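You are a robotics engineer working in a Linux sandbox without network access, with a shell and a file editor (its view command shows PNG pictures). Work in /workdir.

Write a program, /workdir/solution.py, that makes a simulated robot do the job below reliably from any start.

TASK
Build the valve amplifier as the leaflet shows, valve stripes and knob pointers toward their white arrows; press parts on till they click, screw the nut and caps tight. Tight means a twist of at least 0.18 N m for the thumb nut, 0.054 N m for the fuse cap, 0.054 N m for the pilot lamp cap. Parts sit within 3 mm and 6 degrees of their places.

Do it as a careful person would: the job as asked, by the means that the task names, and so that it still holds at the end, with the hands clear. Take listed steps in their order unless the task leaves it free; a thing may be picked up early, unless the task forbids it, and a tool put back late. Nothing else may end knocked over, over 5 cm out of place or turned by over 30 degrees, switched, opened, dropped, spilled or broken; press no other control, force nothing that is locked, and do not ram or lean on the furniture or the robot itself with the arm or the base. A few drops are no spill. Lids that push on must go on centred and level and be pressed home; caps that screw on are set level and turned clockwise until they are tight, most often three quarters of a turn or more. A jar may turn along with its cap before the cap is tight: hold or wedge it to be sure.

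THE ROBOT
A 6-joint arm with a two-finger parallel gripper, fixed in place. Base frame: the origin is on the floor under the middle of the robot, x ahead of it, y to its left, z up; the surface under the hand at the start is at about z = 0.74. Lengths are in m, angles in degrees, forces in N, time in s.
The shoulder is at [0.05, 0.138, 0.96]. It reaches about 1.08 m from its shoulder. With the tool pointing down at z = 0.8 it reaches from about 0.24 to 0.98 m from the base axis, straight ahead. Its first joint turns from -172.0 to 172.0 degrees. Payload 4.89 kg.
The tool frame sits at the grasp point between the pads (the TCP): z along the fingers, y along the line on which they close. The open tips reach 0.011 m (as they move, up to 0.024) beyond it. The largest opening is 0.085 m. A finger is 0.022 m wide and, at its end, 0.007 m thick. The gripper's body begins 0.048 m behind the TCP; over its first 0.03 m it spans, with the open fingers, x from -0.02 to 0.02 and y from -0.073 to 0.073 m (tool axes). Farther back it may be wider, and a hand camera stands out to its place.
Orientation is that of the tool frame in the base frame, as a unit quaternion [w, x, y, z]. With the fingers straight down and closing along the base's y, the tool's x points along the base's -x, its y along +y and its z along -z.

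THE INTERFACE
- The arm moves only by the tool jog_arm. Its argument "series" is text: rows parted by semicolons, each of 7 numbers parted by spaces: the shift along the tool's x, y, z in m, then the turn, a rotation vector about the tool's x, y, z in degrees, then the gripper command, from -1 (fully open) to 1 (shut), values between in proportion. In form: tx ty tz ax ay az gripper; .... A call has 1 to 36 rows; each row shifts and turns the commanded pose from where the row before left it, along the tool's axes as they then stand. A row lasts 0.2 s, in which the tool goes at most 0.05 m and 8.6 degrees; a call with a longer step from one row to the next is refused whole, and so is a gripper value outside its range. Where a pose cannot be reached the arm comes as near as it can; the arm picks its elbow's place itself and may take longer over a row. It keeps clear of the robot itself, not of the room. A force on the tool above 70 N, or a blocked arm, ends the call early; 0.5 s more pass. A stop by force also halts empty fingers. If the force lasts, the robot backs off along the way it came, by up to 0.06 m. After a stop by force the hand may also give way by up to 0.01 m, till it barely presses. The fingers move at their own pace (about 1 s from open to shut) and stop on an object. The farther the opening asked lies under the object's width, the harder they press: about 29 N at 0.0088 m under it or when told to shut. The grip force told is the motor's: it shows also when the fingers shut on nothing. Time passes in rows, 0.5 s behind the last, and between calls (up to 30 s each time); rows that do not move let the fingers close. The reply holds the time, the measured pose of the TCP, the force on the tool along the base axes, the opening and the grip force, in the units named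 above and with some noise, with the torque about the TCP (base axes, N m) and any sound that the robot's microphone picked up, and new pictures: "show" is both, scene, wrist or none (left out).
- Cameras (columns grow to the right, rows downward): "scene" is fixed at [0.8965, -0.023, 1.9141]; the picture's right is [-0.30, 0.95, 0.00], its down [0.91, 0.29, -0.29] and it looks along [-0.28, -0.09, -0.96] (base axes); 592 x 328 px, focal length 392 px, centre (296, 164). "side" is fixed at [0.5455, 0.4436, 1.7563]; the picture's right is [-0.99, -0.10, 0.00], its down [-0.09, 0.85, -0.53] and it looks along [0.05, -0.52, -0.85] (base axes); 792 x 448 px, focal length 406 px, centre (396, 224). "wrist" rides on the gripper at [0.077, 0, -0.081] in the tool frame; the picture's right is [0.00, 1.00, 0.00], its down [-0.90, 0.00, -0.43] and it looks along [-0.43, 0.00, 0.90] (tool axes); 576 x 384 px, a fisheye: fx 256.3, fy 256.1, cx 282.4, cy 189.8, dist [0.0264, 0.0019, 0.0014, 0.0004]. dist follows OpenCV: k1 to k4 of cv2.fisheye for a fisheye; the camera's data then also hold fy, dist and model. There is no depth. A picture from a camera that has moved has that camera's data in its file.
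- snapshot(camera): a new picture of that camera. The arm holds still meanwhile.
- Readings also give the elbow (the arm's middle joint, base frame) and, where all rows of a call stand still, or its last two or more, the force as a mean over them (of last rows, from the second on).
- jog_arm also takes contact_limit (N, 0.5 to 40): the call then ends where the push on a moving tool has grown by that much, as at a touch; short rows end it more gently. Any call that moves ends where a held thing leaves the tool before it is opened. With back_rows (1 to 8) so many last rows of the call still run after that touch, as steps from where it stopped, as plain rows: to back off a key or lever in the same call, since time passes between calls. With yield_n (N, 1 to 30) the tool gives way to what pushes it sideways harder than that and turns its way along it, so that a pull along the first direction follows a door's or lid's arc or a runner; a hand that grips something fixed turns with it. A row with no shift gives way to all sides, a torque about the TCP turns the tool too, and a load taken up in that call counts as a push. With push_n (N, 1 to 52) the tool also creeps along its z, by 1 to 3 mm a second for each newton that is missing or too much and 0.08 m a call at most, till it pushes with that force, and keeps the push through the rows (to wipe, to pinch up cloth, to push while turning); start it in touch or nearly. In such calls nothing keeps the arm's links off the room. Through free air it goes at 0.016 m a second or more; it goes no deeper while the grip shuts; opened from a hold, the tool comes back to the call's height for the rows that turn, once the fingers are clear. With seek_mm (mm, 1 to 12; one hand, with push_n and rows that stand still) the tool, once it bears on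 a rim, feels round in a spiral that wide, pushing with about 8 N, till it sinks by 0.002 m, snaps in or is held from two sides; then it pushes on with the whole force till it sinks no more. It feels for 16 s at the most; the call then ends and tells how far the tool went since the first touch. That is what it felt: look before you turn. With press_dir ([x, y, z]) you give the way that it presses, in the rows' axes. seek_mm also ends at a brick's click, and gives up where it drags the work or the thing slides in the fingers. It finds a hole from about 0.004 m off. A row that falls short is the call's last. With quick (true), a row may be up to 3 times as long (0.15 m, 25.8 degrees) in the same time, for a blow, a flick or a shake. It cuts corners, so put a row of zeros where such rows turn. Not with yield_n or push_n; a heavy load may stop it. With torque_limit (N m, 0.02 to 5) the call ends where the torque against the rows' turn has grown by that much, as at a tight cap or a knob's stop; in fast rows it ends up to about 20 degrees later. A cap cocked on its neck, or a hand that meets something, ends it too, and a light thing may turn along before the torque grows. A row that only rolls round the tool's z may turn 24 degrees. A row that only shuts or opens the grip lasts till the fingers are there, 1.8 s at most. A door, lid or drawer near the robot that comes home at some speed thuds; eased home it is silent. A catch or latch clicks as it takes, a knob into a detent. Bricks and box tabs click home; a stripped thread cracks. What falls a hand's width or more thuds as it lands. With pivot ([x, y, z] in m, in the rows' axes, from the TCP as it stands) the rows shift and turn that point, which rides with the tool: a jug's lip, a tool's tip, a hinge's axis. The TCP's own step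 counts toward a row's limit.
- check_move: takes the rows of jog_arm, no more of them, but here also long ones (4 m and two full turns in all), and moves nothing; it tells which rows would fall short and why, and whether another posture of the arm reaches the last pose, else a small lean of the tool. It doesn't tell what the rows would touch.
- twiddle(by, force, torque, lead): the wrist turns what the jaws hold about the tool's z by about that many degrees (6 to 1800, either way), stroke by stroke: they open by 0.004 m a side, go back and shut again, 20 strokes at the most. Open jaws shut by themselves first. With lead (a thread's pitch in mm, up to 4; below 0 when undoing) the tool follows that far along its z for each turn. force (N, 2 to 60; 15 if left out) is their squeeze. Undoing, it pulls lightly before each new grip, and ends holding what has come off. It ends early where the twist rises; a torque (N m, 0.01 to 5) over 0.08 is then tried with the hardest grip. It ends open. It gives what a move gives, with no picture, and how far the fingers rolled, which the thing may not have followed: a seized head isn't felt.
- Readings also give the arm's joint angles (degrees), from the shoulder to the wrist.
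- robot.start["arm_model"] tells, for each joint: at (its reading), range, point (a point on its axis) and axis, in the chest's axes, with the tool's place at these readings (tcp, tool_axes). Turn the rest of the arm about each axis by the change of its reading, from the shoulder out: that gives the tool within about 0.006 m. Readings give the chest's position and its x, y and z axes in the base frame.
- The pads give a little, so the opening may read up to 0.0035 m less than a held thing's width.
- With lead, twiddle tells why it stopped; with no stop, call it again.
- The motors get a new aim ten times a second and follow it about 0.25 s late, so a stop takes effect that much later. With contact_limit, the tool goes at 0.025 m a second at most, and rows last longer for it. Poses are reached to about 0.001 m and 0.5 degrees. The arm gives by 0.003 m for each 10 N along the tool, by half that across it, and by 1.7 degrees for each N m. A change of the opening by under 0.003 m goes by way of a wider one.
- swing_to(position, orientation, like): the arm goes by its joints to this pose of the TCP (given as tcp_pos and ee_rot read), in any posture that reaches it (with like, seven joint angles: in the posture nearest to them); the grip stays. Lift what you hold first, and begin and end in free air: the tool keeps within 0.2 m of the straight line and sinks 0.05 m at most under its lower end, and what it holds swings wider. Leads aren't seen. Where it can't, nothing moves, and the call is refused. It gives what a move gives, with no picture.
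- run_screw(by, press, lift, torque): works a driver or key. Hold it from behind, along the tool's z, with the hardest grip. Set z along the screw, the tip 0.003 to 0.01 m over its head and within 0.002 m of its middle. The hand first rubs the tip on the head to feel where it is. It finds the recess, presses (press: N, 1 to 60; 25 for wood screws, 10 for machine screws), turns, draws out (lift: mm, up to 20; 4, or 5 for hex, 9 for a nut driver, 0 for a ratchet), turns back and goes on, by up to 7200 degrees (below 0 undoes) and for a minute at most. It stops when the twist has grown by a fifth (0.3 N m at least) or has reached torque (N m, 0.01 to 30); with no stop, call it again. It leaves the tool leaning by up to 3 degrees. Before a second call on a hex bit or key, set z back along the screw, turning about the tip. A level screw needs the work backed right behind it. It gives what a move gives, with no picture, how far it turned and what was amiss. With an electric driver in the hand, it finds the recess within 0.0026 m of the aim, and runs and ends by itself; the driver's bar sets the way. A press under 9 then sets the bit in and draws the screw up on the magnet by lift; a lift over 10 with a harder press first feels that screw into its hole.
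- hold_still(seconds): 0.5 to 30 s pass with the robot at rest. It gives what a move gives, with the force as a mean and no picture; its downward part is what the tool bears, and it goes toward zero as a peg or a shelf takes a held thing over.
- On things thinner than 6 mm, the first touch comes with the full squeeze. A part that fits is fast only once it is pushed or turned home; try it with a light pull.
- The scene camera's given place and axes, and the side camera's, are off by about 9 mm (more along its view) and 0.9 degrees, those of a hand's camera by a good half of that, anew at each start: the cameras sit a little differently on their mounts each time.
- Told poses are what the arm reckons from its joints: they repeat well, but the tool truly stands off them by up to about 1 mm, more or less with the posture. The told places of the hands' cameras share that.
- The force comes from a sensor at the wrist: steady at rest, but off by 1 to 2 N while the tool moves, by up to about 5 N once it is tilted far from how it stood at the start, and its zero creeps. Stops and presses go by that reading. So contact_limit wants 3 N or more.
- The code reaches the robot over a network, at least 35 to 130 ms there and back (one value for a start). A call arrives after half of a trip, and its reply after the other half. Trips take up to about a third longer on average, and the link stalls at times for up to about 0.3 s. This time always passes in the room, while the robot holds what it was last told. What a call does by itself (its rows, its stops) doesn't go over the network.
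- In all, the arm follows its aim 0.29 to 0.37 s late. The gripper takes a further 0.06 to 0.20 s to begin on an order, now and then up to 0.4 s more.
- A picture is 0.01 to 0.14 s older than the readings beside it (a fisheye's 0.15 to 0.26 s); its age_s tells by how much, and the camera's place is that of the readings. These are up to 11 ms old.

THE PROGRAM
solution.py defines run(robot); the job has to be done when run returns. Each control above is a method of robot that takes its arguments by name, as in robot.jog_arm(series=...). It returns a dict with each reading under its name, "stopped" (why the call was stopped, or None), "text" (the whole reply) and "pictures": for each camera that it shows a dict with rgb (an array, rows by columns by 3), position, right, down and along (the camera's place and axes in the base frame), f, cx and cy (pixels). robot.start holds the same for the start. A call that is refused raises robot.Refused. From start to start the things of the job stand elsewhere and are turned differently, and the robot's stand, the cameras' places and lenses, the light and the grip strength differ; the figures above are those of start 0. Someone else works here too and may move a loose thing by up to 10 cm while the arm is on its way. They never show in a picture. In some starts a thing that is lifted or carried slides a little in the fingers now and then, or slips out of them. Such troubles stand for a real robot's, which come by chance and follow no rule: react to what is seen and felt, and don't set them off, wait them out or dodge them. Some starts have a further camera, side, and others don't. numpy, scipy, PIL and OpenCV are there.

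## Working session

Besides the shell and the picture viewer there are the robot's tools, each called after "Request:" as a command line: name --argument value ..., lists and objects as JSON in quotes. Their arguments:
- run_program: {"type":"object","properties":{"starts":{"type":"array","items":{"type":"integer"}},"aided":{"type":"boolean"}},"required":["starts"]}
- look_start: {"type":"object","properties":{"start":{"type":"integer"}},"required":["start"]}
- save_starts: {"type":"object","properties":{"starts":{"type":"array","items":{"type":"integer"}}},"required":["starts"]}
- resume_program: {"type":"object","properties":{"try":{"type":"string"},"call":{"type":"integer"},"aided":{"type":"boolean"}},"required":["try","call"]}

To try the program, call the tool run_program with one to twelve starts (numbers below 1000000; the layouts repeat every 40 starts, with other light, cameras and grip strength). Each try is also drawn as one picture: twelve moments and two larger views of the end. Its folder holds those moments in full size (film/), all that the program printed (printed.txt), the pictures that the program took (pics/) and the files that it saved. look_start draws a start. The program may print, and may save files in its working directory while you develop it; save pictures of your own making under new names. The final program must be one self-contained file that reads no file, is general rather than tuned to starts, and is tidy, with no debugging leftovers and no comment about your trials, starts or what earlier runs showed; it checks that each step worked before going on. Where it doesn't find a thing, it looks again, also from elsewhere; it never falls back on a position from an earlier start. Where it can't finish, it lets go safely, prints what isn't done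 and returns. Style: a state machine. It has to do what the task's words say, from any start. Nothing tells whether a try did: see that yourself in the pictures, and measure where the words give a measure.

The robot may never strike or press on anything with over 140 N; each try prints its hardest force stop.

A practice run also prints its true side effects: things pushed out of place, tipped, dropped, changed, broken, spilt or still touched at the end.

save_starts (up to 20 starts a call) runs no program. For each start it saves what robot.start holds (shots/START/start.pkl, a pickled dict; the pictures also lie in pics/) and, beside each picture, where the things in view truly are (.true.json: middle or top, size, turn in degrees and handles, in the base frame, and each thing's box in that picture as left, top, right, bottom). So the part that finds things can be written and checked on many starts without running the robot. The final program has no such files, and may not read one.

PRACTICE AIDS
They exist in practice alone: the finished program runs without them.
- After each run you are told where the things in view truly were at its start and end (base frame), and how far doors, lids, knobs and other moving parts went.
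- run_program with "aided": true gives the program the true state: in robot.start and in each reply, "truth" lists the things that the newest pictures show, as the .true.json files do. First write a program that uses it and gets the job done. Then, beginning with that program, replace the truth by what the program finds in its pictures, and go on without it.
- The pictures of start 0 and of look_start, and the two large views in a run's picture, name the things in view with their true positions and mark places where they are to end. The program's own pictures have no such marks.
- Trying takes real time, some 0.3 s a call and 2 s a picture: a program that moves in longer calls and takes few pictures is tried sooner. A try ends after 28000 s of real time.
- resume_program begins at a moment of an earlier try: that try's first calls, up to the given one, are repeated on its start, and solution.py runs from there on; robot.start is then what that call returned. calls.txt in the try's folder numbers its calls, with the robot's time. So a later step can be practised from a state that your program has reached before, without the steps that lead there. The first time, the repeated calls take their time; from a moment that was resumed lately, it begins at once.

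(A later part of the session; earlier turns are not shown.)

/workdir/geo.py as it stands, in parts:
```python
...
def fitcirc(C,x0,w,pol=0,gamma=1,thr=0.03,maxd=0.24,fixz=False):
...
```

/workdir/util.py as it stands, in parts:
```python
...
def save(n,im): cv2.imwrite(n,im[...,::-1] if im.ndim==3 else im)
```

View /workdir/v/a.png

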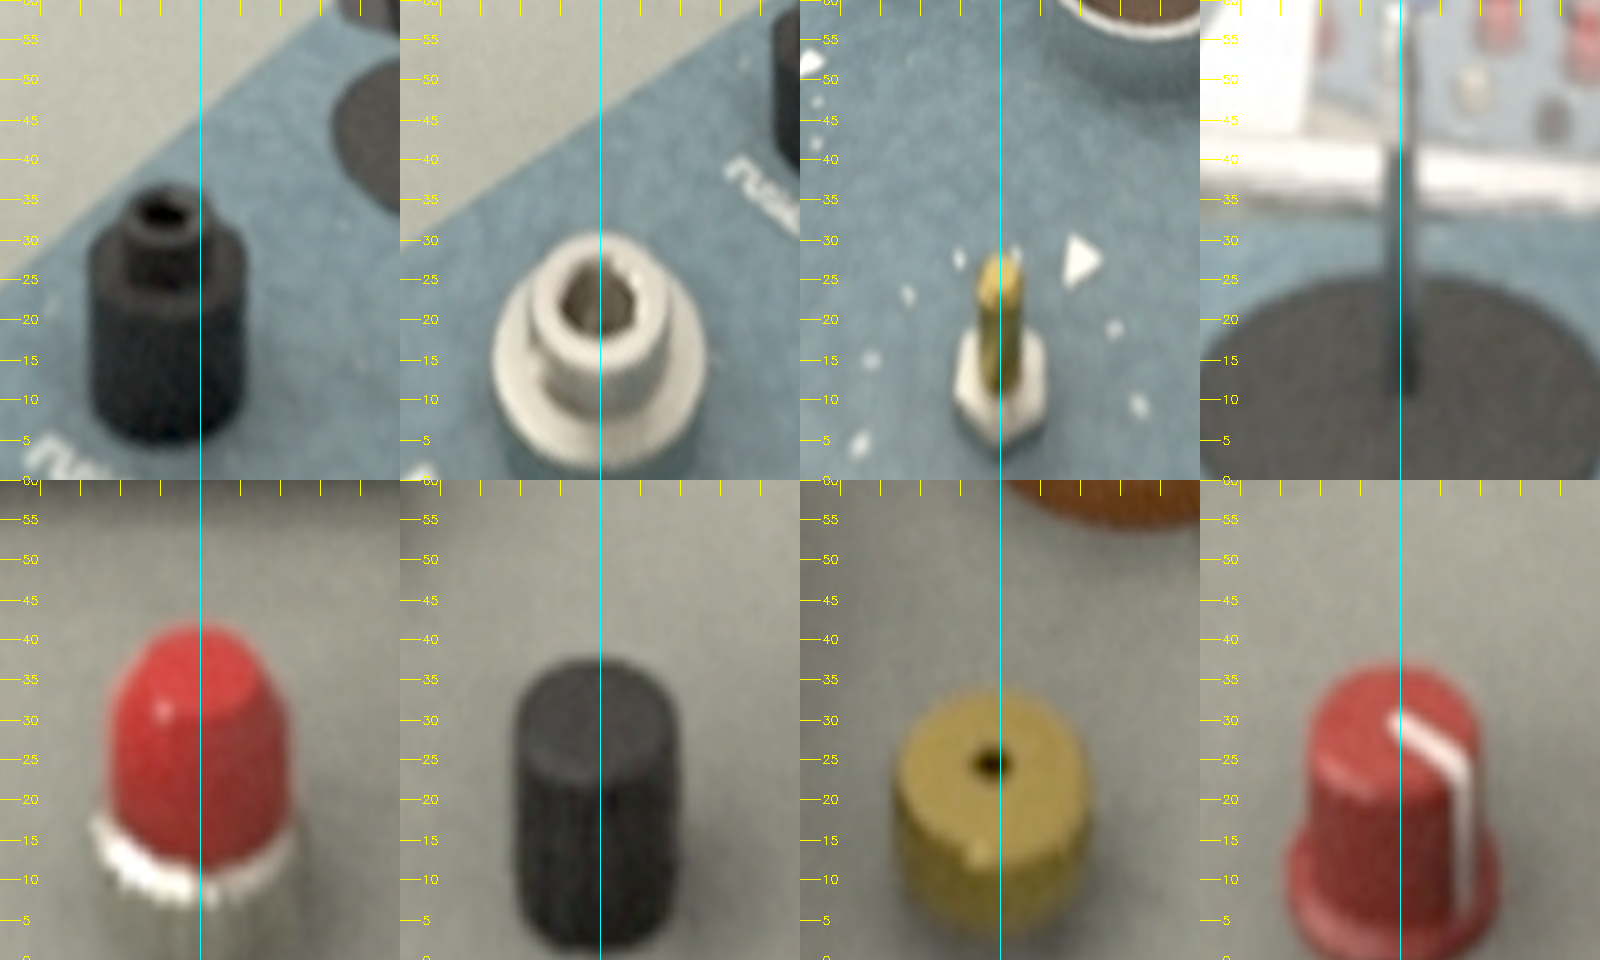

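View /workdir/v/b.png

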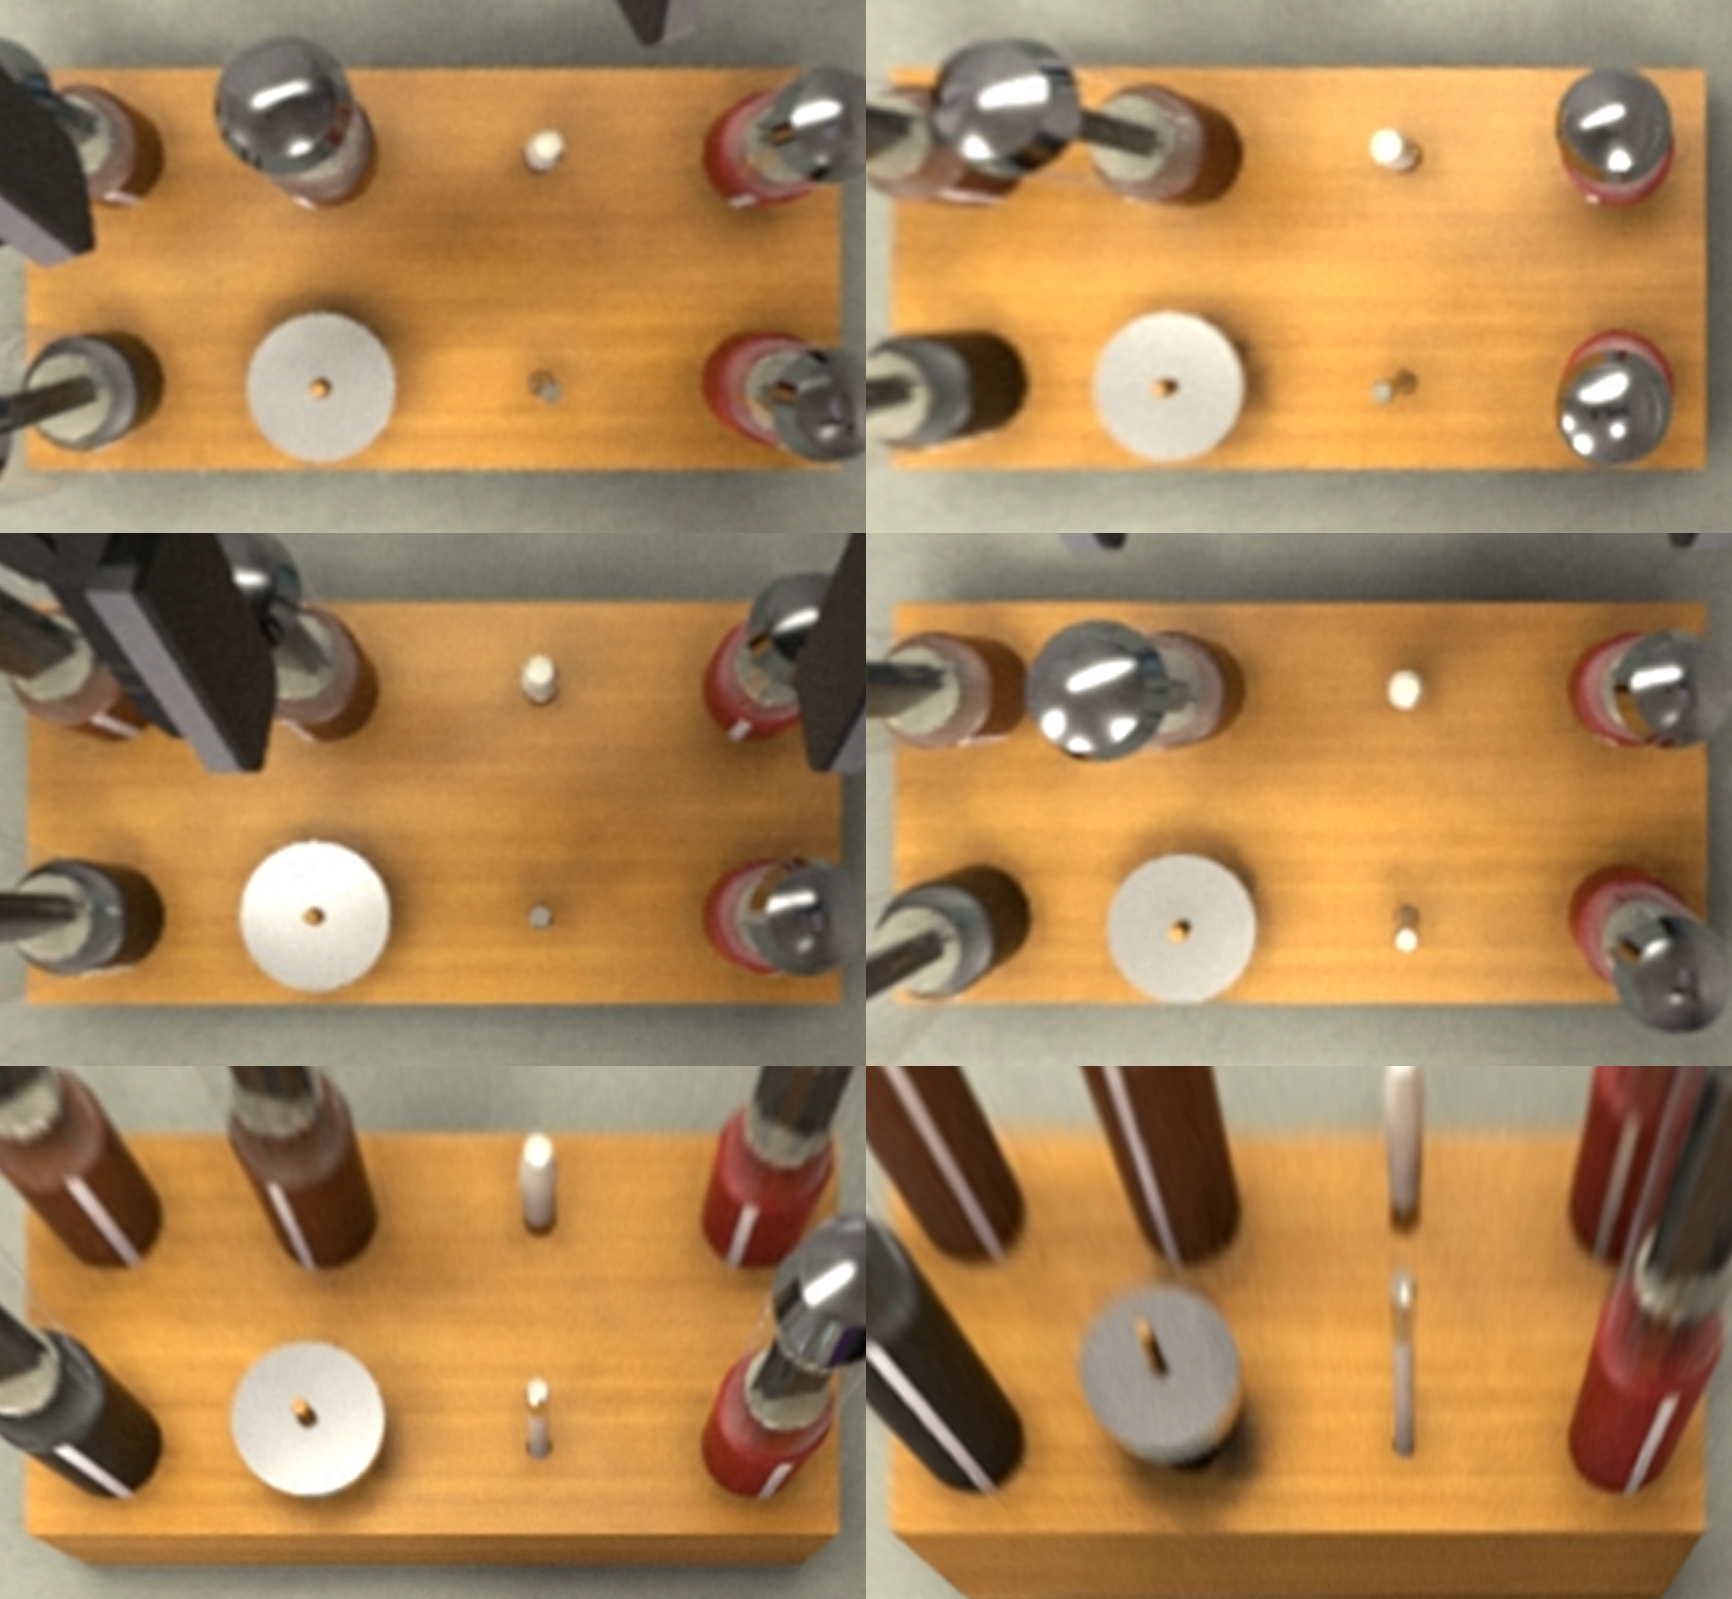

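```bash
cd /workdir; cat > geo3.py <<'E'
from geo import *
C=pickle.load(open('chassis_views.pkl','rb'))
for n,x0,w,pol,ga in [('fusehole',(-.130,-.014,.024,.0035),.0015,1,0.5),('fusebody',(-.130,-.014,.017,.0098),.0012,1,0.5),('fuseneck',(-.130,-.014,.024,.006),.001,0,0.5)]:
    x,res,k=fitcirc(C,x0,w,pol,ga,thr=0.01); print(n,np.round(x*1e3,2),round(res,2),k)
L6=pickle.load(open('runs/006_start0/log.pkl','rb'))
T=[r['pictures']['wrist']['rgb'] for t,r in L6 if t.startswith('finger')]
save('v/a.png',np.vstack([np.hstack(T[:3]),np.hstack(T[2:])]))
E
python3 geo3.py; ls runs/006_start0/film
```

```text
fusehole [-130.06  -13.89   21.33    2.97] 0.26 16
fusebody [-129.94  -13.89   15.5    10.37] 0.13 14
fuseneck [-129.97  -14.16   23.91    4.48] 0.14 16
00_0s.png
01_17s.png
02_28s.png
03_47s.png
04_62s.png
05_86s.png
06_101s.png
07_122s.png
08_135s.png
09_159s.png
10_177s.png
11_211s.png
```

View /workdir/v/a.png

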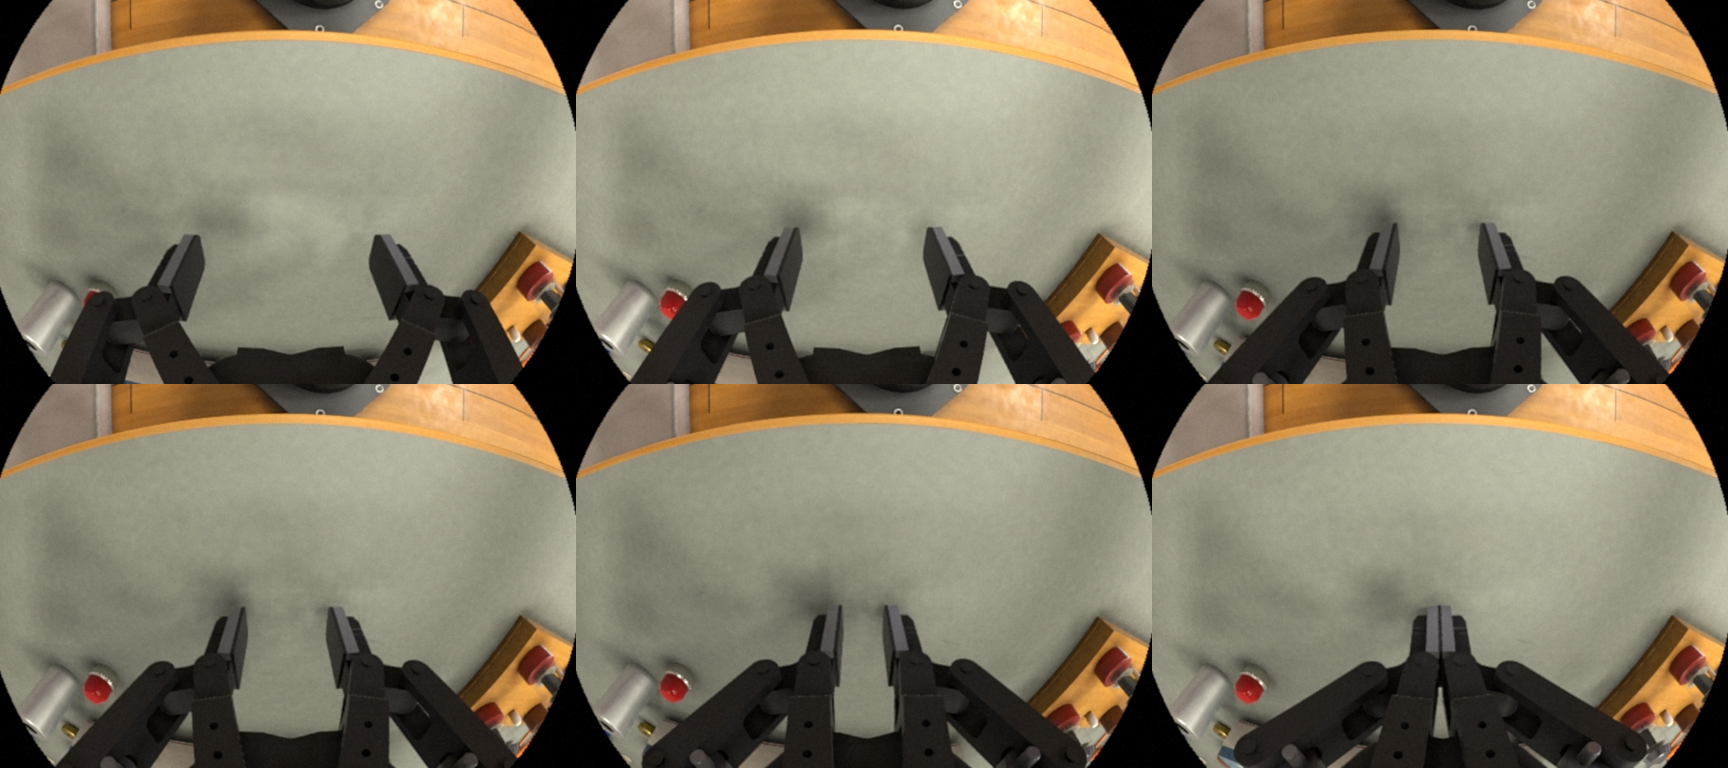

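View /workdir/runs/006_start0/film.png

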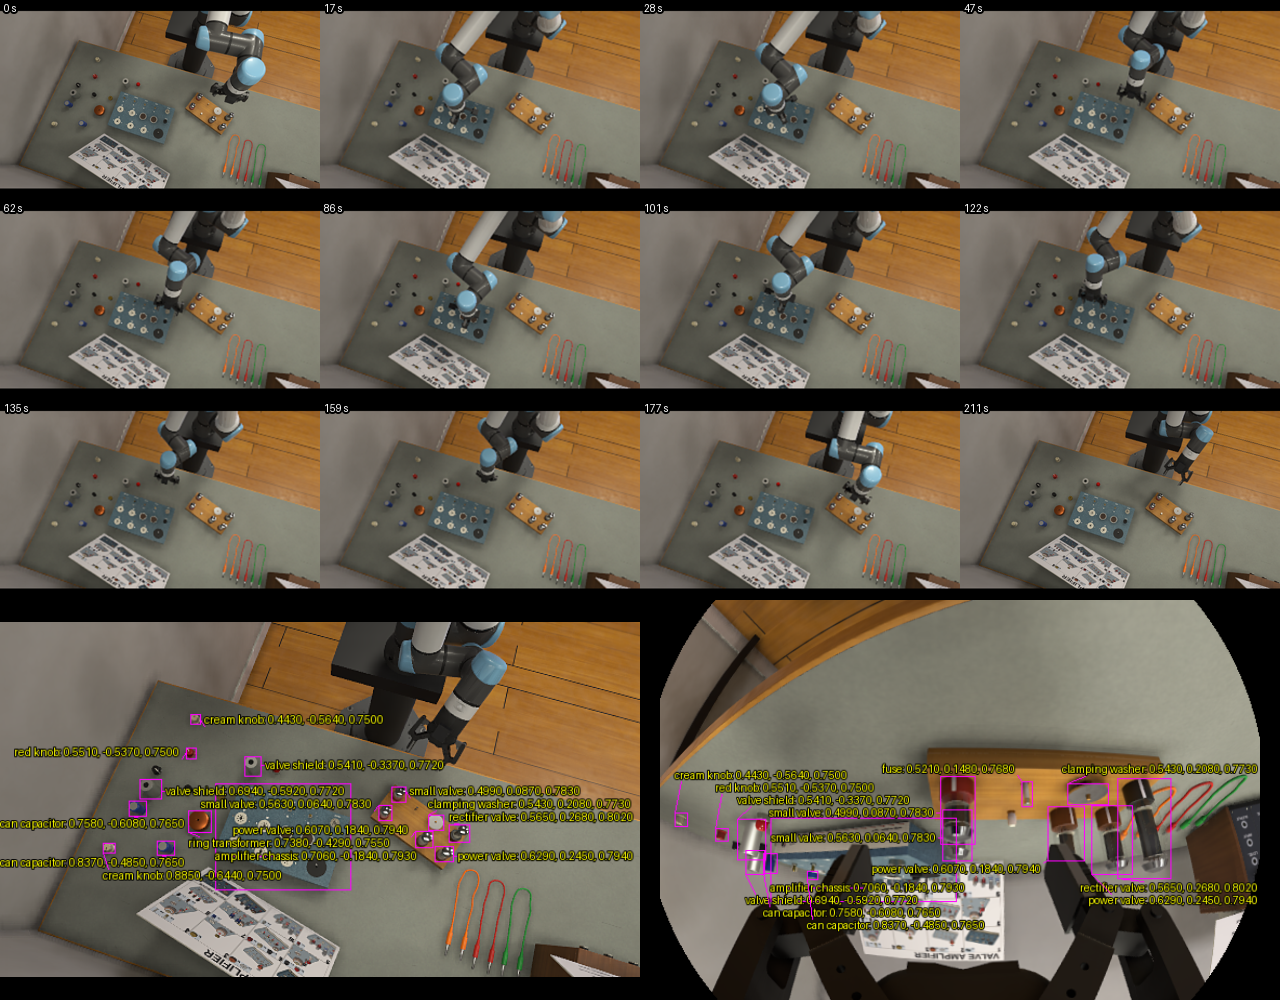

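```bash
cd /workdir; ls; cat base.py; cat util.py; cat cal0.py | head -80
```

```text
base.py
cal0.py
cal1.py
chassis_views.pkl
d0.npy
geo.py
geo2.py
geo3.py
pics
runs
shots
solution.py
start0
t1.py
util.py
v
import numpy as np, cv2, pickle, os, time
from scipy.spatial.transform import Rotation as Rot
CAM=np.array([0.077,0,-0.081])
DOWN=Rot.from_quat([0,1,0,0])
def ori(yaw,pitch=0): return Rot.from_euler('z',yaw,degrees=True)*Rot.from_euler('y',pitch,degrees=True)*DOWN
class Arm:
    def __init__(s,robot):
        s.r=robot; s.last=robot.start; s.g=-1; s.log=[]
        s.sync()
    def sync(s):
        s.p=np.array(s.last['tcp_pos']); q=s.last['ee_rot']; s.R=Rot.from_quat([q[1],q[2],q[3],q[0]])
    def rows(s,rows,**k):
        for i in range(0,len(rows),36):
            s.last=s.r.jog_arm(series=';'.join(' '.join('%.6f'%x for x in r) for r in rows[i:i+36]),**k)
        s.sync()
        return s.last
    def go(s,p,R=None,step=0.045,settle=1,**k):
        p=np.array(p,float); R=R or s.R
        rv=(s.R.inv()*R).as_rotvec(degrees=True)
        n=int(max(1,np.ceil(np.linalg.norm(p-s.p)/step),np.ceil(np.linalg.norm(rv)/8)))
        rows=[];Rc=s.R
        for i in range(n):
            d=Rc.inv().apply((p-s.p)/n); rows.append(list(d)+list(rv/n)+[s.g]); Rc=Rc*Rot.from_rotvec(rv/n,degrees=True)
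        rows+=[[0]*6+[s.g]]*settle
        s.rows(rows,**k)
        print('go',np.round(p,4),'err',np.round((s.p-p)*1e3,1),np.round((R.inv()*s.R).as_rotvec(degrees=True),2),s.last['stopped'],s.last['joint angles'])
    def snap(s,tag,cam='wrist'):
        r=s.r.snapshot(camera=cam)
        s.log.append((tag,r)); return r
import cv2,numpy as np,json,pickle
def up(src,dst,box=None,s=3,interp=cv2.INTER_CUBIC):
    im=cv2.imread(src)
    if box: im=im[box[1]:box[3],box[0]:box[2]]
    cv2.imwrite(dst,cv2.resize(im,None,fx=s,fy=s,interpolation=interp))
def ray(c,u,v):
    x=(u-c['cx'])/c['f']; y=(v-c['cy'])/c.get('fy',c['f'])
    if c.get('model')=='fisheye':
        td=np.hypot(x,y); t=td; k=c['dist']
        for _ in range(10): t=td/(1+k[0]*t**2+k[1]*t**4+k[2]*t**6+k[3]*t**8)
        s=np.sin(t)/max(td,1e-9); d=np.array([x*s,y*s,np.cos(t)])
    else: d=np.array([x,y,1.]); d/=np.linalg.norm(d)
    return np.array(c['position']), d[0]*np.array(c['right'])+d[1]*np.array(c['down'])+d[2]*np.array(c['along'])
def tri(rays):
    A=np.zeros((3,3));b=np.zeros(3)
    for o,d in rays:
        M=np.eye(3)-np.outer(d,d);A+=M;b+=M@o
    return np.linalg.solve(A,b)
def onz(c,u,v,z):
    o,d=ray(c,u,v); return o+d*(z-o[2])/d[2]
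def proj(c,P):
    P=np.asarray(P,float)-np.array(c['position'])
    x=P@np.array(c['right']);y=P@np.array(c['down']);z=P@np.array(c['along'])
    if c.get('model')=='fisheye':
        r=np.hypot(x,y); t=np.arctan2(r,z);k=c['dist']
        td=t*(1+k[0]*t**2+k[1]*t**4+k[2]*t**6+k[3]*t**8); s=td/np.maximum(r,1e-12)
        return np.stack([c['cx']+c['f']*x*s,c['cy']+c['fy']*y*s],-1)
    return np.stack([c['cx']+c['f']*x/z,c['cy']+c['f']*y/z],-1)
def rect(c,o,u,v,w,h,res,interp=cv2.INTER_CUBIC):
    i,j=np.meshgrid(np.arange(int(w/res))*res,np.arange(int(h/res))*res)
    m=proj(c,np.array(o)+i[...,None]*np.array(u)+j[...,None]*np.array(v)).astype(np.float32)
    return cv2.remap(c['rgb'],m[...,0],m[...,1],interp)
def save(n,im): cv2.imwrite(n,im[...,::-1] if im.ndim==3 else im)
from util import *
from scipy.optimize import least_squares
from scipy.spatial.transform import Rotation as Rot
def corr(c,d,intr=None):
    c=dict(c); M=np.array([c['right'],c['down'],c['along']]).T
    U,_,Vt=np.linalg.svd(M);M=U@Vt
    c['position']=np.array(c['position'])+M@d[:3]; M=M@Rot.from_rotvec(d[3:6]).as_matrix()
    c['right'],c['down'],c['along']=M.T
    if intr is not None:
        c['f']+=intr[0];c['fy']+=intr[0];c['cx']+=intr[1];c['cy']+=intr[2]
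    return c
AR=np.array([(-.035,.041),(.04,.041),(.115,.041),(.056,-.027),(.124,-.027),(-.055,-.05),(.005,-.05),(.065,-.05),(.125,-.05)])
def frame(x,y,a): return np.array([x,y,0]),np.array([np.cos(a),np.sin(a),0]),np.array([-np.sin(a),np.cos(a),0])
def blob(c,P,ex,ey,half=0.007):
    res=0.0002
    im=rect(c,P-ex*half-ey*half,ex,ey,2*half,2*half,res,cv2.INTER_LINEAR).astype(float)[...,0]
    if np.percentile(im,3)<25: return None
    bg=np.median(im); pk=im.max()
    if pk-bg<50: return None
    n,lab,st,ce=cv2.connectedComponentsWithStats((im>bg+0.5*(pk-bg)).astype(np.uint8))
    best=None
    for i in range(1,n):
        x,y,w,h,ar=st[i]
        if x==0 or y==0 or x+w>=im.shape[1] or y+h>=im.shape[0] or not 8<ar*0.04<45: continue
        best=i
    if best is None: return None
    m=cv2.dilate((lab==best).astype(np.uint8),np.ones((9,9)))>0
    w=np.clip(im-bg-0.2*(pk-bg),0,None)*m
    j,i=np.mgrid[:im.shape[0],:im.shape[1]]
    return proj(c,P+ex*((w*i).sum()/w.sum()*res-half)+ey*((w*j).sum()/w.sum()*res-half))
if __name__=='__main__':
  L=pickle.load(open('runs/005_start0/log.pkl','rb'))
  C=[r['pictures']['wrist'] for t,r in L if t=='chassis']
  o,ex,ey=frame(0.706,-0.184,np.radians(-91))
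  P=o+AR[:,:1]*ex+AR[:,1:]*ey+[0,0,0.79]; d=np.zeros(6)
  for it in range(3):
    obs=[(k,j,blob(corr(c,d),P[j],ex,ey,0.008 if it==0 else 0.006)) for k,c in enumerate(C) for j in range(9)]
    obs=[o_ for o_ in obs if o_[2] is not None]
    for useI in (1,0):
      def f(x):
        cs=[corr(c,x[:6],x[6:9]*useI) for c in C];Q=x[9:].reshape(9,3)
        return np.concatenate([proj(cs[k],Q[j])-uv for k,j,uv in obs])
      s=least_squares(f,np.r_[d,0,0,0,P.ravel()],loss='soft_l1',f_scale=0.3,x_scale='jac')
      print(len(obs),np.median(abs(s.fun)),s.fun.std(),np.round(s.x[:3]*1e3,2),np.round(np.degrees(s.x[3:6]),3),np.round(s.x[6:9],2))
    d=s.x[:6];P=s.x[9:].reshape(9,3)
  print(np.round(np.c_[(P-o)@ex,(P-o)@ey,P[:,2]]*1e3,2))
  r=s.fun.reshape(-1,2)
  for k in range(len(C)): print(k,np.round(r[[o_[0]==k for o_ in obs]].mean(0),2),np.round(r[[o_[0]==k for o_ in obs]].std(0),2))
  print(L[0][1].keys())
  np.save('d0.npy',d)
```

```bash
cd /workdir; cat cal1.py; cat geo.py; ls runs runs/006_start0 | head -60; cat shots/0/pics/*scene*.true.json | head -c 3000
```

```text
from cal0 import *
L=pickle.load(open('runs/006_start0/log.pkl','rb'))
o,ex,ey=frame(0.706,-0.184,np.radians(-90.6))
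for tags in (('spin',),('spin','pilot','fuse','bolt','cup','shaft','sock')):
  C=[r['pictures']['wrist'] for t,r in L if t in tags]
  P=o+AR[:,:1]*ex+AR[:,1:]*ey+[0,0,0.796]; d=np.load('d0.npy')
  for it in range(2):
    obs=[(k,j,blob(corr(c,d),P[j],ex,ey,0.008 if it==0 else 0.006)) for k,c in enumerate(C) for j in range(9)]
    obs=[o_ for o_ in obs if o_[2] is not None]
    for useI,useZ in ((1,1),(0,1),(1,0),(0,0)):
      def f(x):
        cs=[corr(c,x[:6],x[6:9]*useI) for c in C];Q=np.c_[x[10:].reshape(9,2),np.full(9,0.796+x[9]*useZ)]
        return np.concatenate([proj(cs[k],Q[j])-uv for k,j,uv in obs]+[x[6:10]*1e-3])
      s=least_squares(f,np.r_[d,0,0,0,0,P[:,:2].ravel()],loss='soft_l1',f_scale=0.3,x_scale='jac')
      if it: print(len(obs),np.median(abs(s.fun)).round(3),s.fun.std().round(3),np.round(s.x[:3]*1e3,2),np.round(np.degrees(s.x[3:6]),3),np.round(s.x[6:9],2),np.round(s.x[9]*1e3,2))
    d=s.x[:6];P[:,:2]=s.x[10:].reshape(9,2)
  print(np.round(np.c_[(P-o)@ex,(P-o)@ey,P[:,2]]*1e3,2))
  r=s.fun[:-4].reshape(-1,2)
  for k in range(len(C)): print(k,np.round(r[[o_[0]==k for o_ in obs]].mean(0),2),np.round(r[[o_[0]==k for o_ in obs]].std(0),2))
np.save('d0.npy',d)
T=[]
for t,r in L:
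    if t in ('pilot','fuse','bolt','cup','shaft','sock'):
        im=r['pictures']['wrist']['rgb'][135:245,227:337]
        if t=='fuse': im=(255*(im/255.)**0.5).astype(np.uint8)
        T.append(cv2.resize(im,None,fx=2.7,fy=2.7,interpolation=cv2.INTER_CUBIC))
save('v/a.png',np.hstack([np.vstack(T[k*4:k*4+4]) for k in range(6)]))
from cal0 import *
from scipy.ndimage import map_coordinates, gaussian_filter1d
ARW=np.array([(-.035,.0411),(.04,.0411),(.115,.0411),(.056,-.027),(.124,-.027),(-.055,-.048),(.005,-.048),(.065,-.048),(.125,-.048)])
def samp(c,P,gamma=1):
    uv=proj(c,P); im=(c['rgb'].astype(np.float32)/255)**gamma
    return np.stack([map_coordinates(im[...,k],[uv[...,1],uv[...,0]],order=1,cval=np.nan) for k in range(3)],-1)
def edges(c,x,y,z,r,w,pol=0,n=48,gamma=1,thr=0.03):
    a=np.arange(n)*2*np.pi/n; dl=np.linspace(-w,w,41)
    U=np.c_[np.cos(a),np.sin(a),0*a]
    P=np.array([x,y,z])+U[:,None]*(r+dl)[None,:,None]
    S=samp(c,P,gamma); G=gaussian_filter1d(S,0.0003/(dl[1]-dl[0]),axis=1,order=1,mode='nearest')/(dl[1]-dl[0])*1e-3
    g=np.linalg.norm(G,axis=-1) if pol==0 else G.sum(-1)*pol/1.7
    g=np.nan_to_num(g); k=g.argmax(1); ok=(k>3)&(k<37)&(g.max(1)>thr)
    return proj(c,np.array([x,y,z])+U*(r+dl[k])[:,None])[ok]
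def unproj(c,uv):
    x=(uv[:,0]-c['cx'])/c['f'];y=(uv[:,1]-c['cy'])/c['fy'];td=np.hypot(x,y);t=td.copy();k=c['dist']
    for _ in range(8): t=td/(1+k[0]*t**2+k[1]*t**4+k[2]*t**6+k[3]*t**8)
    s=np.sin(t)/np.maximum(td,1e-9)
    return np.c_[x*s,y*s,np.cos(t)]@np.array([c['right'],c['down'],c['along']])
def fitcirc(C,x0,w,pol=0,gamma=1,thr=0.03,maxd=0.24,fixz=False):
    x=np.array(x0,float)
    C=[c for c in C if np.linalg.norm(c['position']-x[:3])<maxd and 20<proj(c,x[:3])[1]<250 and 30<proj(c,x[:3])[0]<540]
    for it in range(4):
        E=[(c['position'],unproj(c,edges(c,*x,w if it<2 else w*0.7,pol,gamma=gamma,thr=thr))) for c in C]
        def f(x):
            out=[]
            for o,D in E:
                P=o+D*((x[2]-o[2])/D[:,2:]); out.append((np.hypot(P[:,0]-x[0],P[:,1]-x[1])-x[3])*1e3)
            return np.concatenate(out+[[(x[2]-x0[2])*1e6*fixz]])
        s=least_squares(f,x,loss='cauchy',f_scale=0.15,x_scale=1e-3);x=s.x
    return x,np.median(abs(s.fun)),len(C)
if __name__=='__main__':
  L=pickle.load(open('runs/006_start0/log.pkl','rb'))
  d=np.load('d0.npy'); o,ex,ey=frame(0.706,-0.184,np.radians(-90.74))
  C=[]
  for t,r in L:
    if t not in ('spin','pilot','fuse','bolt','cup','shaft','sock'): continue
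    c=corr(r['pictures']['wrist'],d); M=np.array([ex,ey,[0,0,1]])
    c['position']=M@(c['position']-o-[0,0,0.796])
    for k in('right','down','along'): c[k]=M@c[k]
    P=np.c_[ARW,np.zeros(9)]
    obs=[(j,blob(c,P[j],np.array([1.,0,0]),np.array([0,1.,0]),0.006)) for j in range(9)]; obs=[o_ for o_ in obs if o_[1] is not None]
    if len(obs)<6: continue
    s=least_squares(lambda x:np.concatenate([proj(corr(c,x),P[j])-uv for j,uv in obs]+[x[3:]*50]),np.zeros(6),loss='soft_l1',f_scale=0.1,x_scale=1e-3)
    C.append(corr(c,s.x))
  print(len(C)); pickle.dump(C,open('chassis_views.pkl','wb'))
  for n,x0,w,pol,ga in [('s1',(-.035,.066,.004,.0175),.003,-1,1),('s2',(.04,.066,.004,.0175),.003,-1,1),('s3',(.115,.066,.004,.0175),.003,-1,1),('s4',(.056,-.002,.004,.0175),.003,-1,1),('s5',(.124,-.002,.004,.0175),.003,-1,1),
     ('cup1',(-.066,-.004,.012,.0195),.002,-1,1),('cup1i',(-.066,-.004,.012,.016),.002,1,1),('cup2',(-.007,-.004,.012,.0195),.002,-1,1),('cup2i',(-.007,-.004,.012,.016),.002,1,1),
     ('pad',(-.116,.057,.0,.027),.003,1,1),('pilot',(-.125,-.07,.008,.013),.002,-1,1),('pilotneck',(-.125,-.07,.014,.005),.002,1,1),('fusehole',(-.125,-.016,.028,.0035),.002,1,0.5),('fusebody',(-.125,-.016,.02,.01),.002,1,0.5),('bolt',(-.116,.057,.049,.0025),.002,-1,1),
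     ('shaft2',(.005,-.068,.016,.003),.0015,-1,1),('hole',(.056,-.002,.004,.004),.002,1,1)]:
    x,res,k=fitcirc(C,x0,w,pol,ga,thr=0.02); print(n,np.round(x*1e3,2),round(res,2),k)
  T=[]
  for z in (0,0.012):
    I=np.array([rect(c,[-0.17,0.11,z],[1,0,0],[0,-1,0],0.34,0.22,0.0002) for c in C[:8]])
    T.append(np.median(I,0).astype(np.uint8))
  save('v/a.png',T[0])
runs:
003_start8
004_start0
005_start0
006_start0
007_start0

runs/006_start0:
calls.txt
film
film.png
log.pkl
pics
printed.txt
solution.py
{"time_s": 0.0, "things": [{"name": "amplifier chassis", "centre": [0.706, -0.184, 0.793], "size": [0.32, 0.2, 0.106], "yaw": -91.0, "tilt": 0, "foot_top_z": [0.74, 0.846], "box": [199, 149, 324, 247]}, {"name": "ring transformer", "centre": [0.738, -0.429, 0.755], "size": [0.058, 0.058, 0.03], "yaw": -68.0, "tilt": 0, "foot_top_z": [0.74, 0.77], "box": [174, 174, 195, 194]}, {"name": "clamping washer", "centre": [0.543, 0.208, 0.773], "size": [0.042, 0.042, 0.002], "yaw": -110.0, "tilt": 0, "foot_top_z": [0.772, 0.774], "box": [396, 178, 410, 192]}, {"name": "rectifier valve", "centre": [0.565, 0.268, 0.802], "size": [0.041, 0.041, 0.108], "yaw": -90.0, "tilt": 0, "foot_top_z": [0.747, 0.856], "box": [415, 187, 434, 203]}, {"name": "power valve", "centre": [0.607, 0.184, 0.794], "size": [0.032, 0.032, 0.092], "yaw": -125.0, "tilt": 0, "foot_top_z": [0.747, 0.84], "box": [384, 193, 400, 208]}, {"name": "power valve", "centre": [0.629, 0.245, 0.794], "size": [0.032, 0.032, 0.092], "yaw": -80.0, "tilt": 0, "foot_top_z": [0.747, 0.84], "box": [402, 207, 419, 221]}, {"name": "small valve", "centre": [0.563, 0.064, 0.783], "size": [0.032, 0.032, 0.07], "yaw": -135.0, "tilt": 0, "foot_top_z": [0.747, 0.818], "box": [350, 169, 362, 183]}, {"name": "small valve", "centre": [0.499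, 0.087, 0.783], "size": [0.032, 0.032, 0.07], "yaw": -100.0, "tilt": 0, "foot_top_z": [0.747, 0.818], "box": [362, 152, 375, 166]}, {"name": "valve shield", "centre": [0.541, -0.337, 0.772], "size": [0.04, 0.04, 0.065], "yaw": 13.0, "tilt": 0, "foot_top_z": [0.74, 0.805], "box": [226, 124, 241, 142]}, {"name": "valve shield", "centre": [0.694, -0.592, 0.772], "size": [0.04, 0.04, 0.065], "yaw": -158.0, "tilt": 0, "foot_top_z": [0.74, 0.805], "box": [129, 145, 149, 163]}, {"name": "can capacitor", "centre": [0.758, -0.608, 0.765], "size": [0.03, 0.03, 0.05], "yaw": 66.0, "tilt": 0, "foot_top_z": [0.74, 0.79], "box": [119, 165, 135, 179]}, {"name": "can capacitor", "centre": [0.837, -0.485, 0.765], "size": [0.03, 0.03, 0.05], "yaw": -8.0, "tilt": 0, "foot_top_z": [0.74, 0.79], "box": [145, 202, 161, 215]}, {"name": "red knob", "centre": [0.551, -0.537, 0.75], "size": [0.027, 0.027, 0.02], "yaw": 139.0, "tilt": 0, "foot_top_z": [0.74, 0.76], "box": [172, 116, 181, 126]}, {"name": "cream knob", "centre": [0.885, -0.644, 0.75], "size": [0.027, 0.027, 0.02], "yaw": -81.0, "tilt": 0, "foot_top_z": [0.74, 0.76], "box": [95, 204, 106, 213]}, {"name": "cream knob", "centre": [0.443, -0.564, 0.75], "size": [0.027, 0.027, 0.02], "yaw": 98.0, "tilt": 0, "foot_top_z": [0.74, 0.76], "box": [176, 85, 185, 94]}, {"name": "black knob", "centre": [0.631, -0.61, 0.75], "size": [0.027, 0.027, 0.02], "yaw": -25.0, "tilt": 0, "foot_top_z": [0.74, 0.76], "box": [140, 132, 150, 142]}]}
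```

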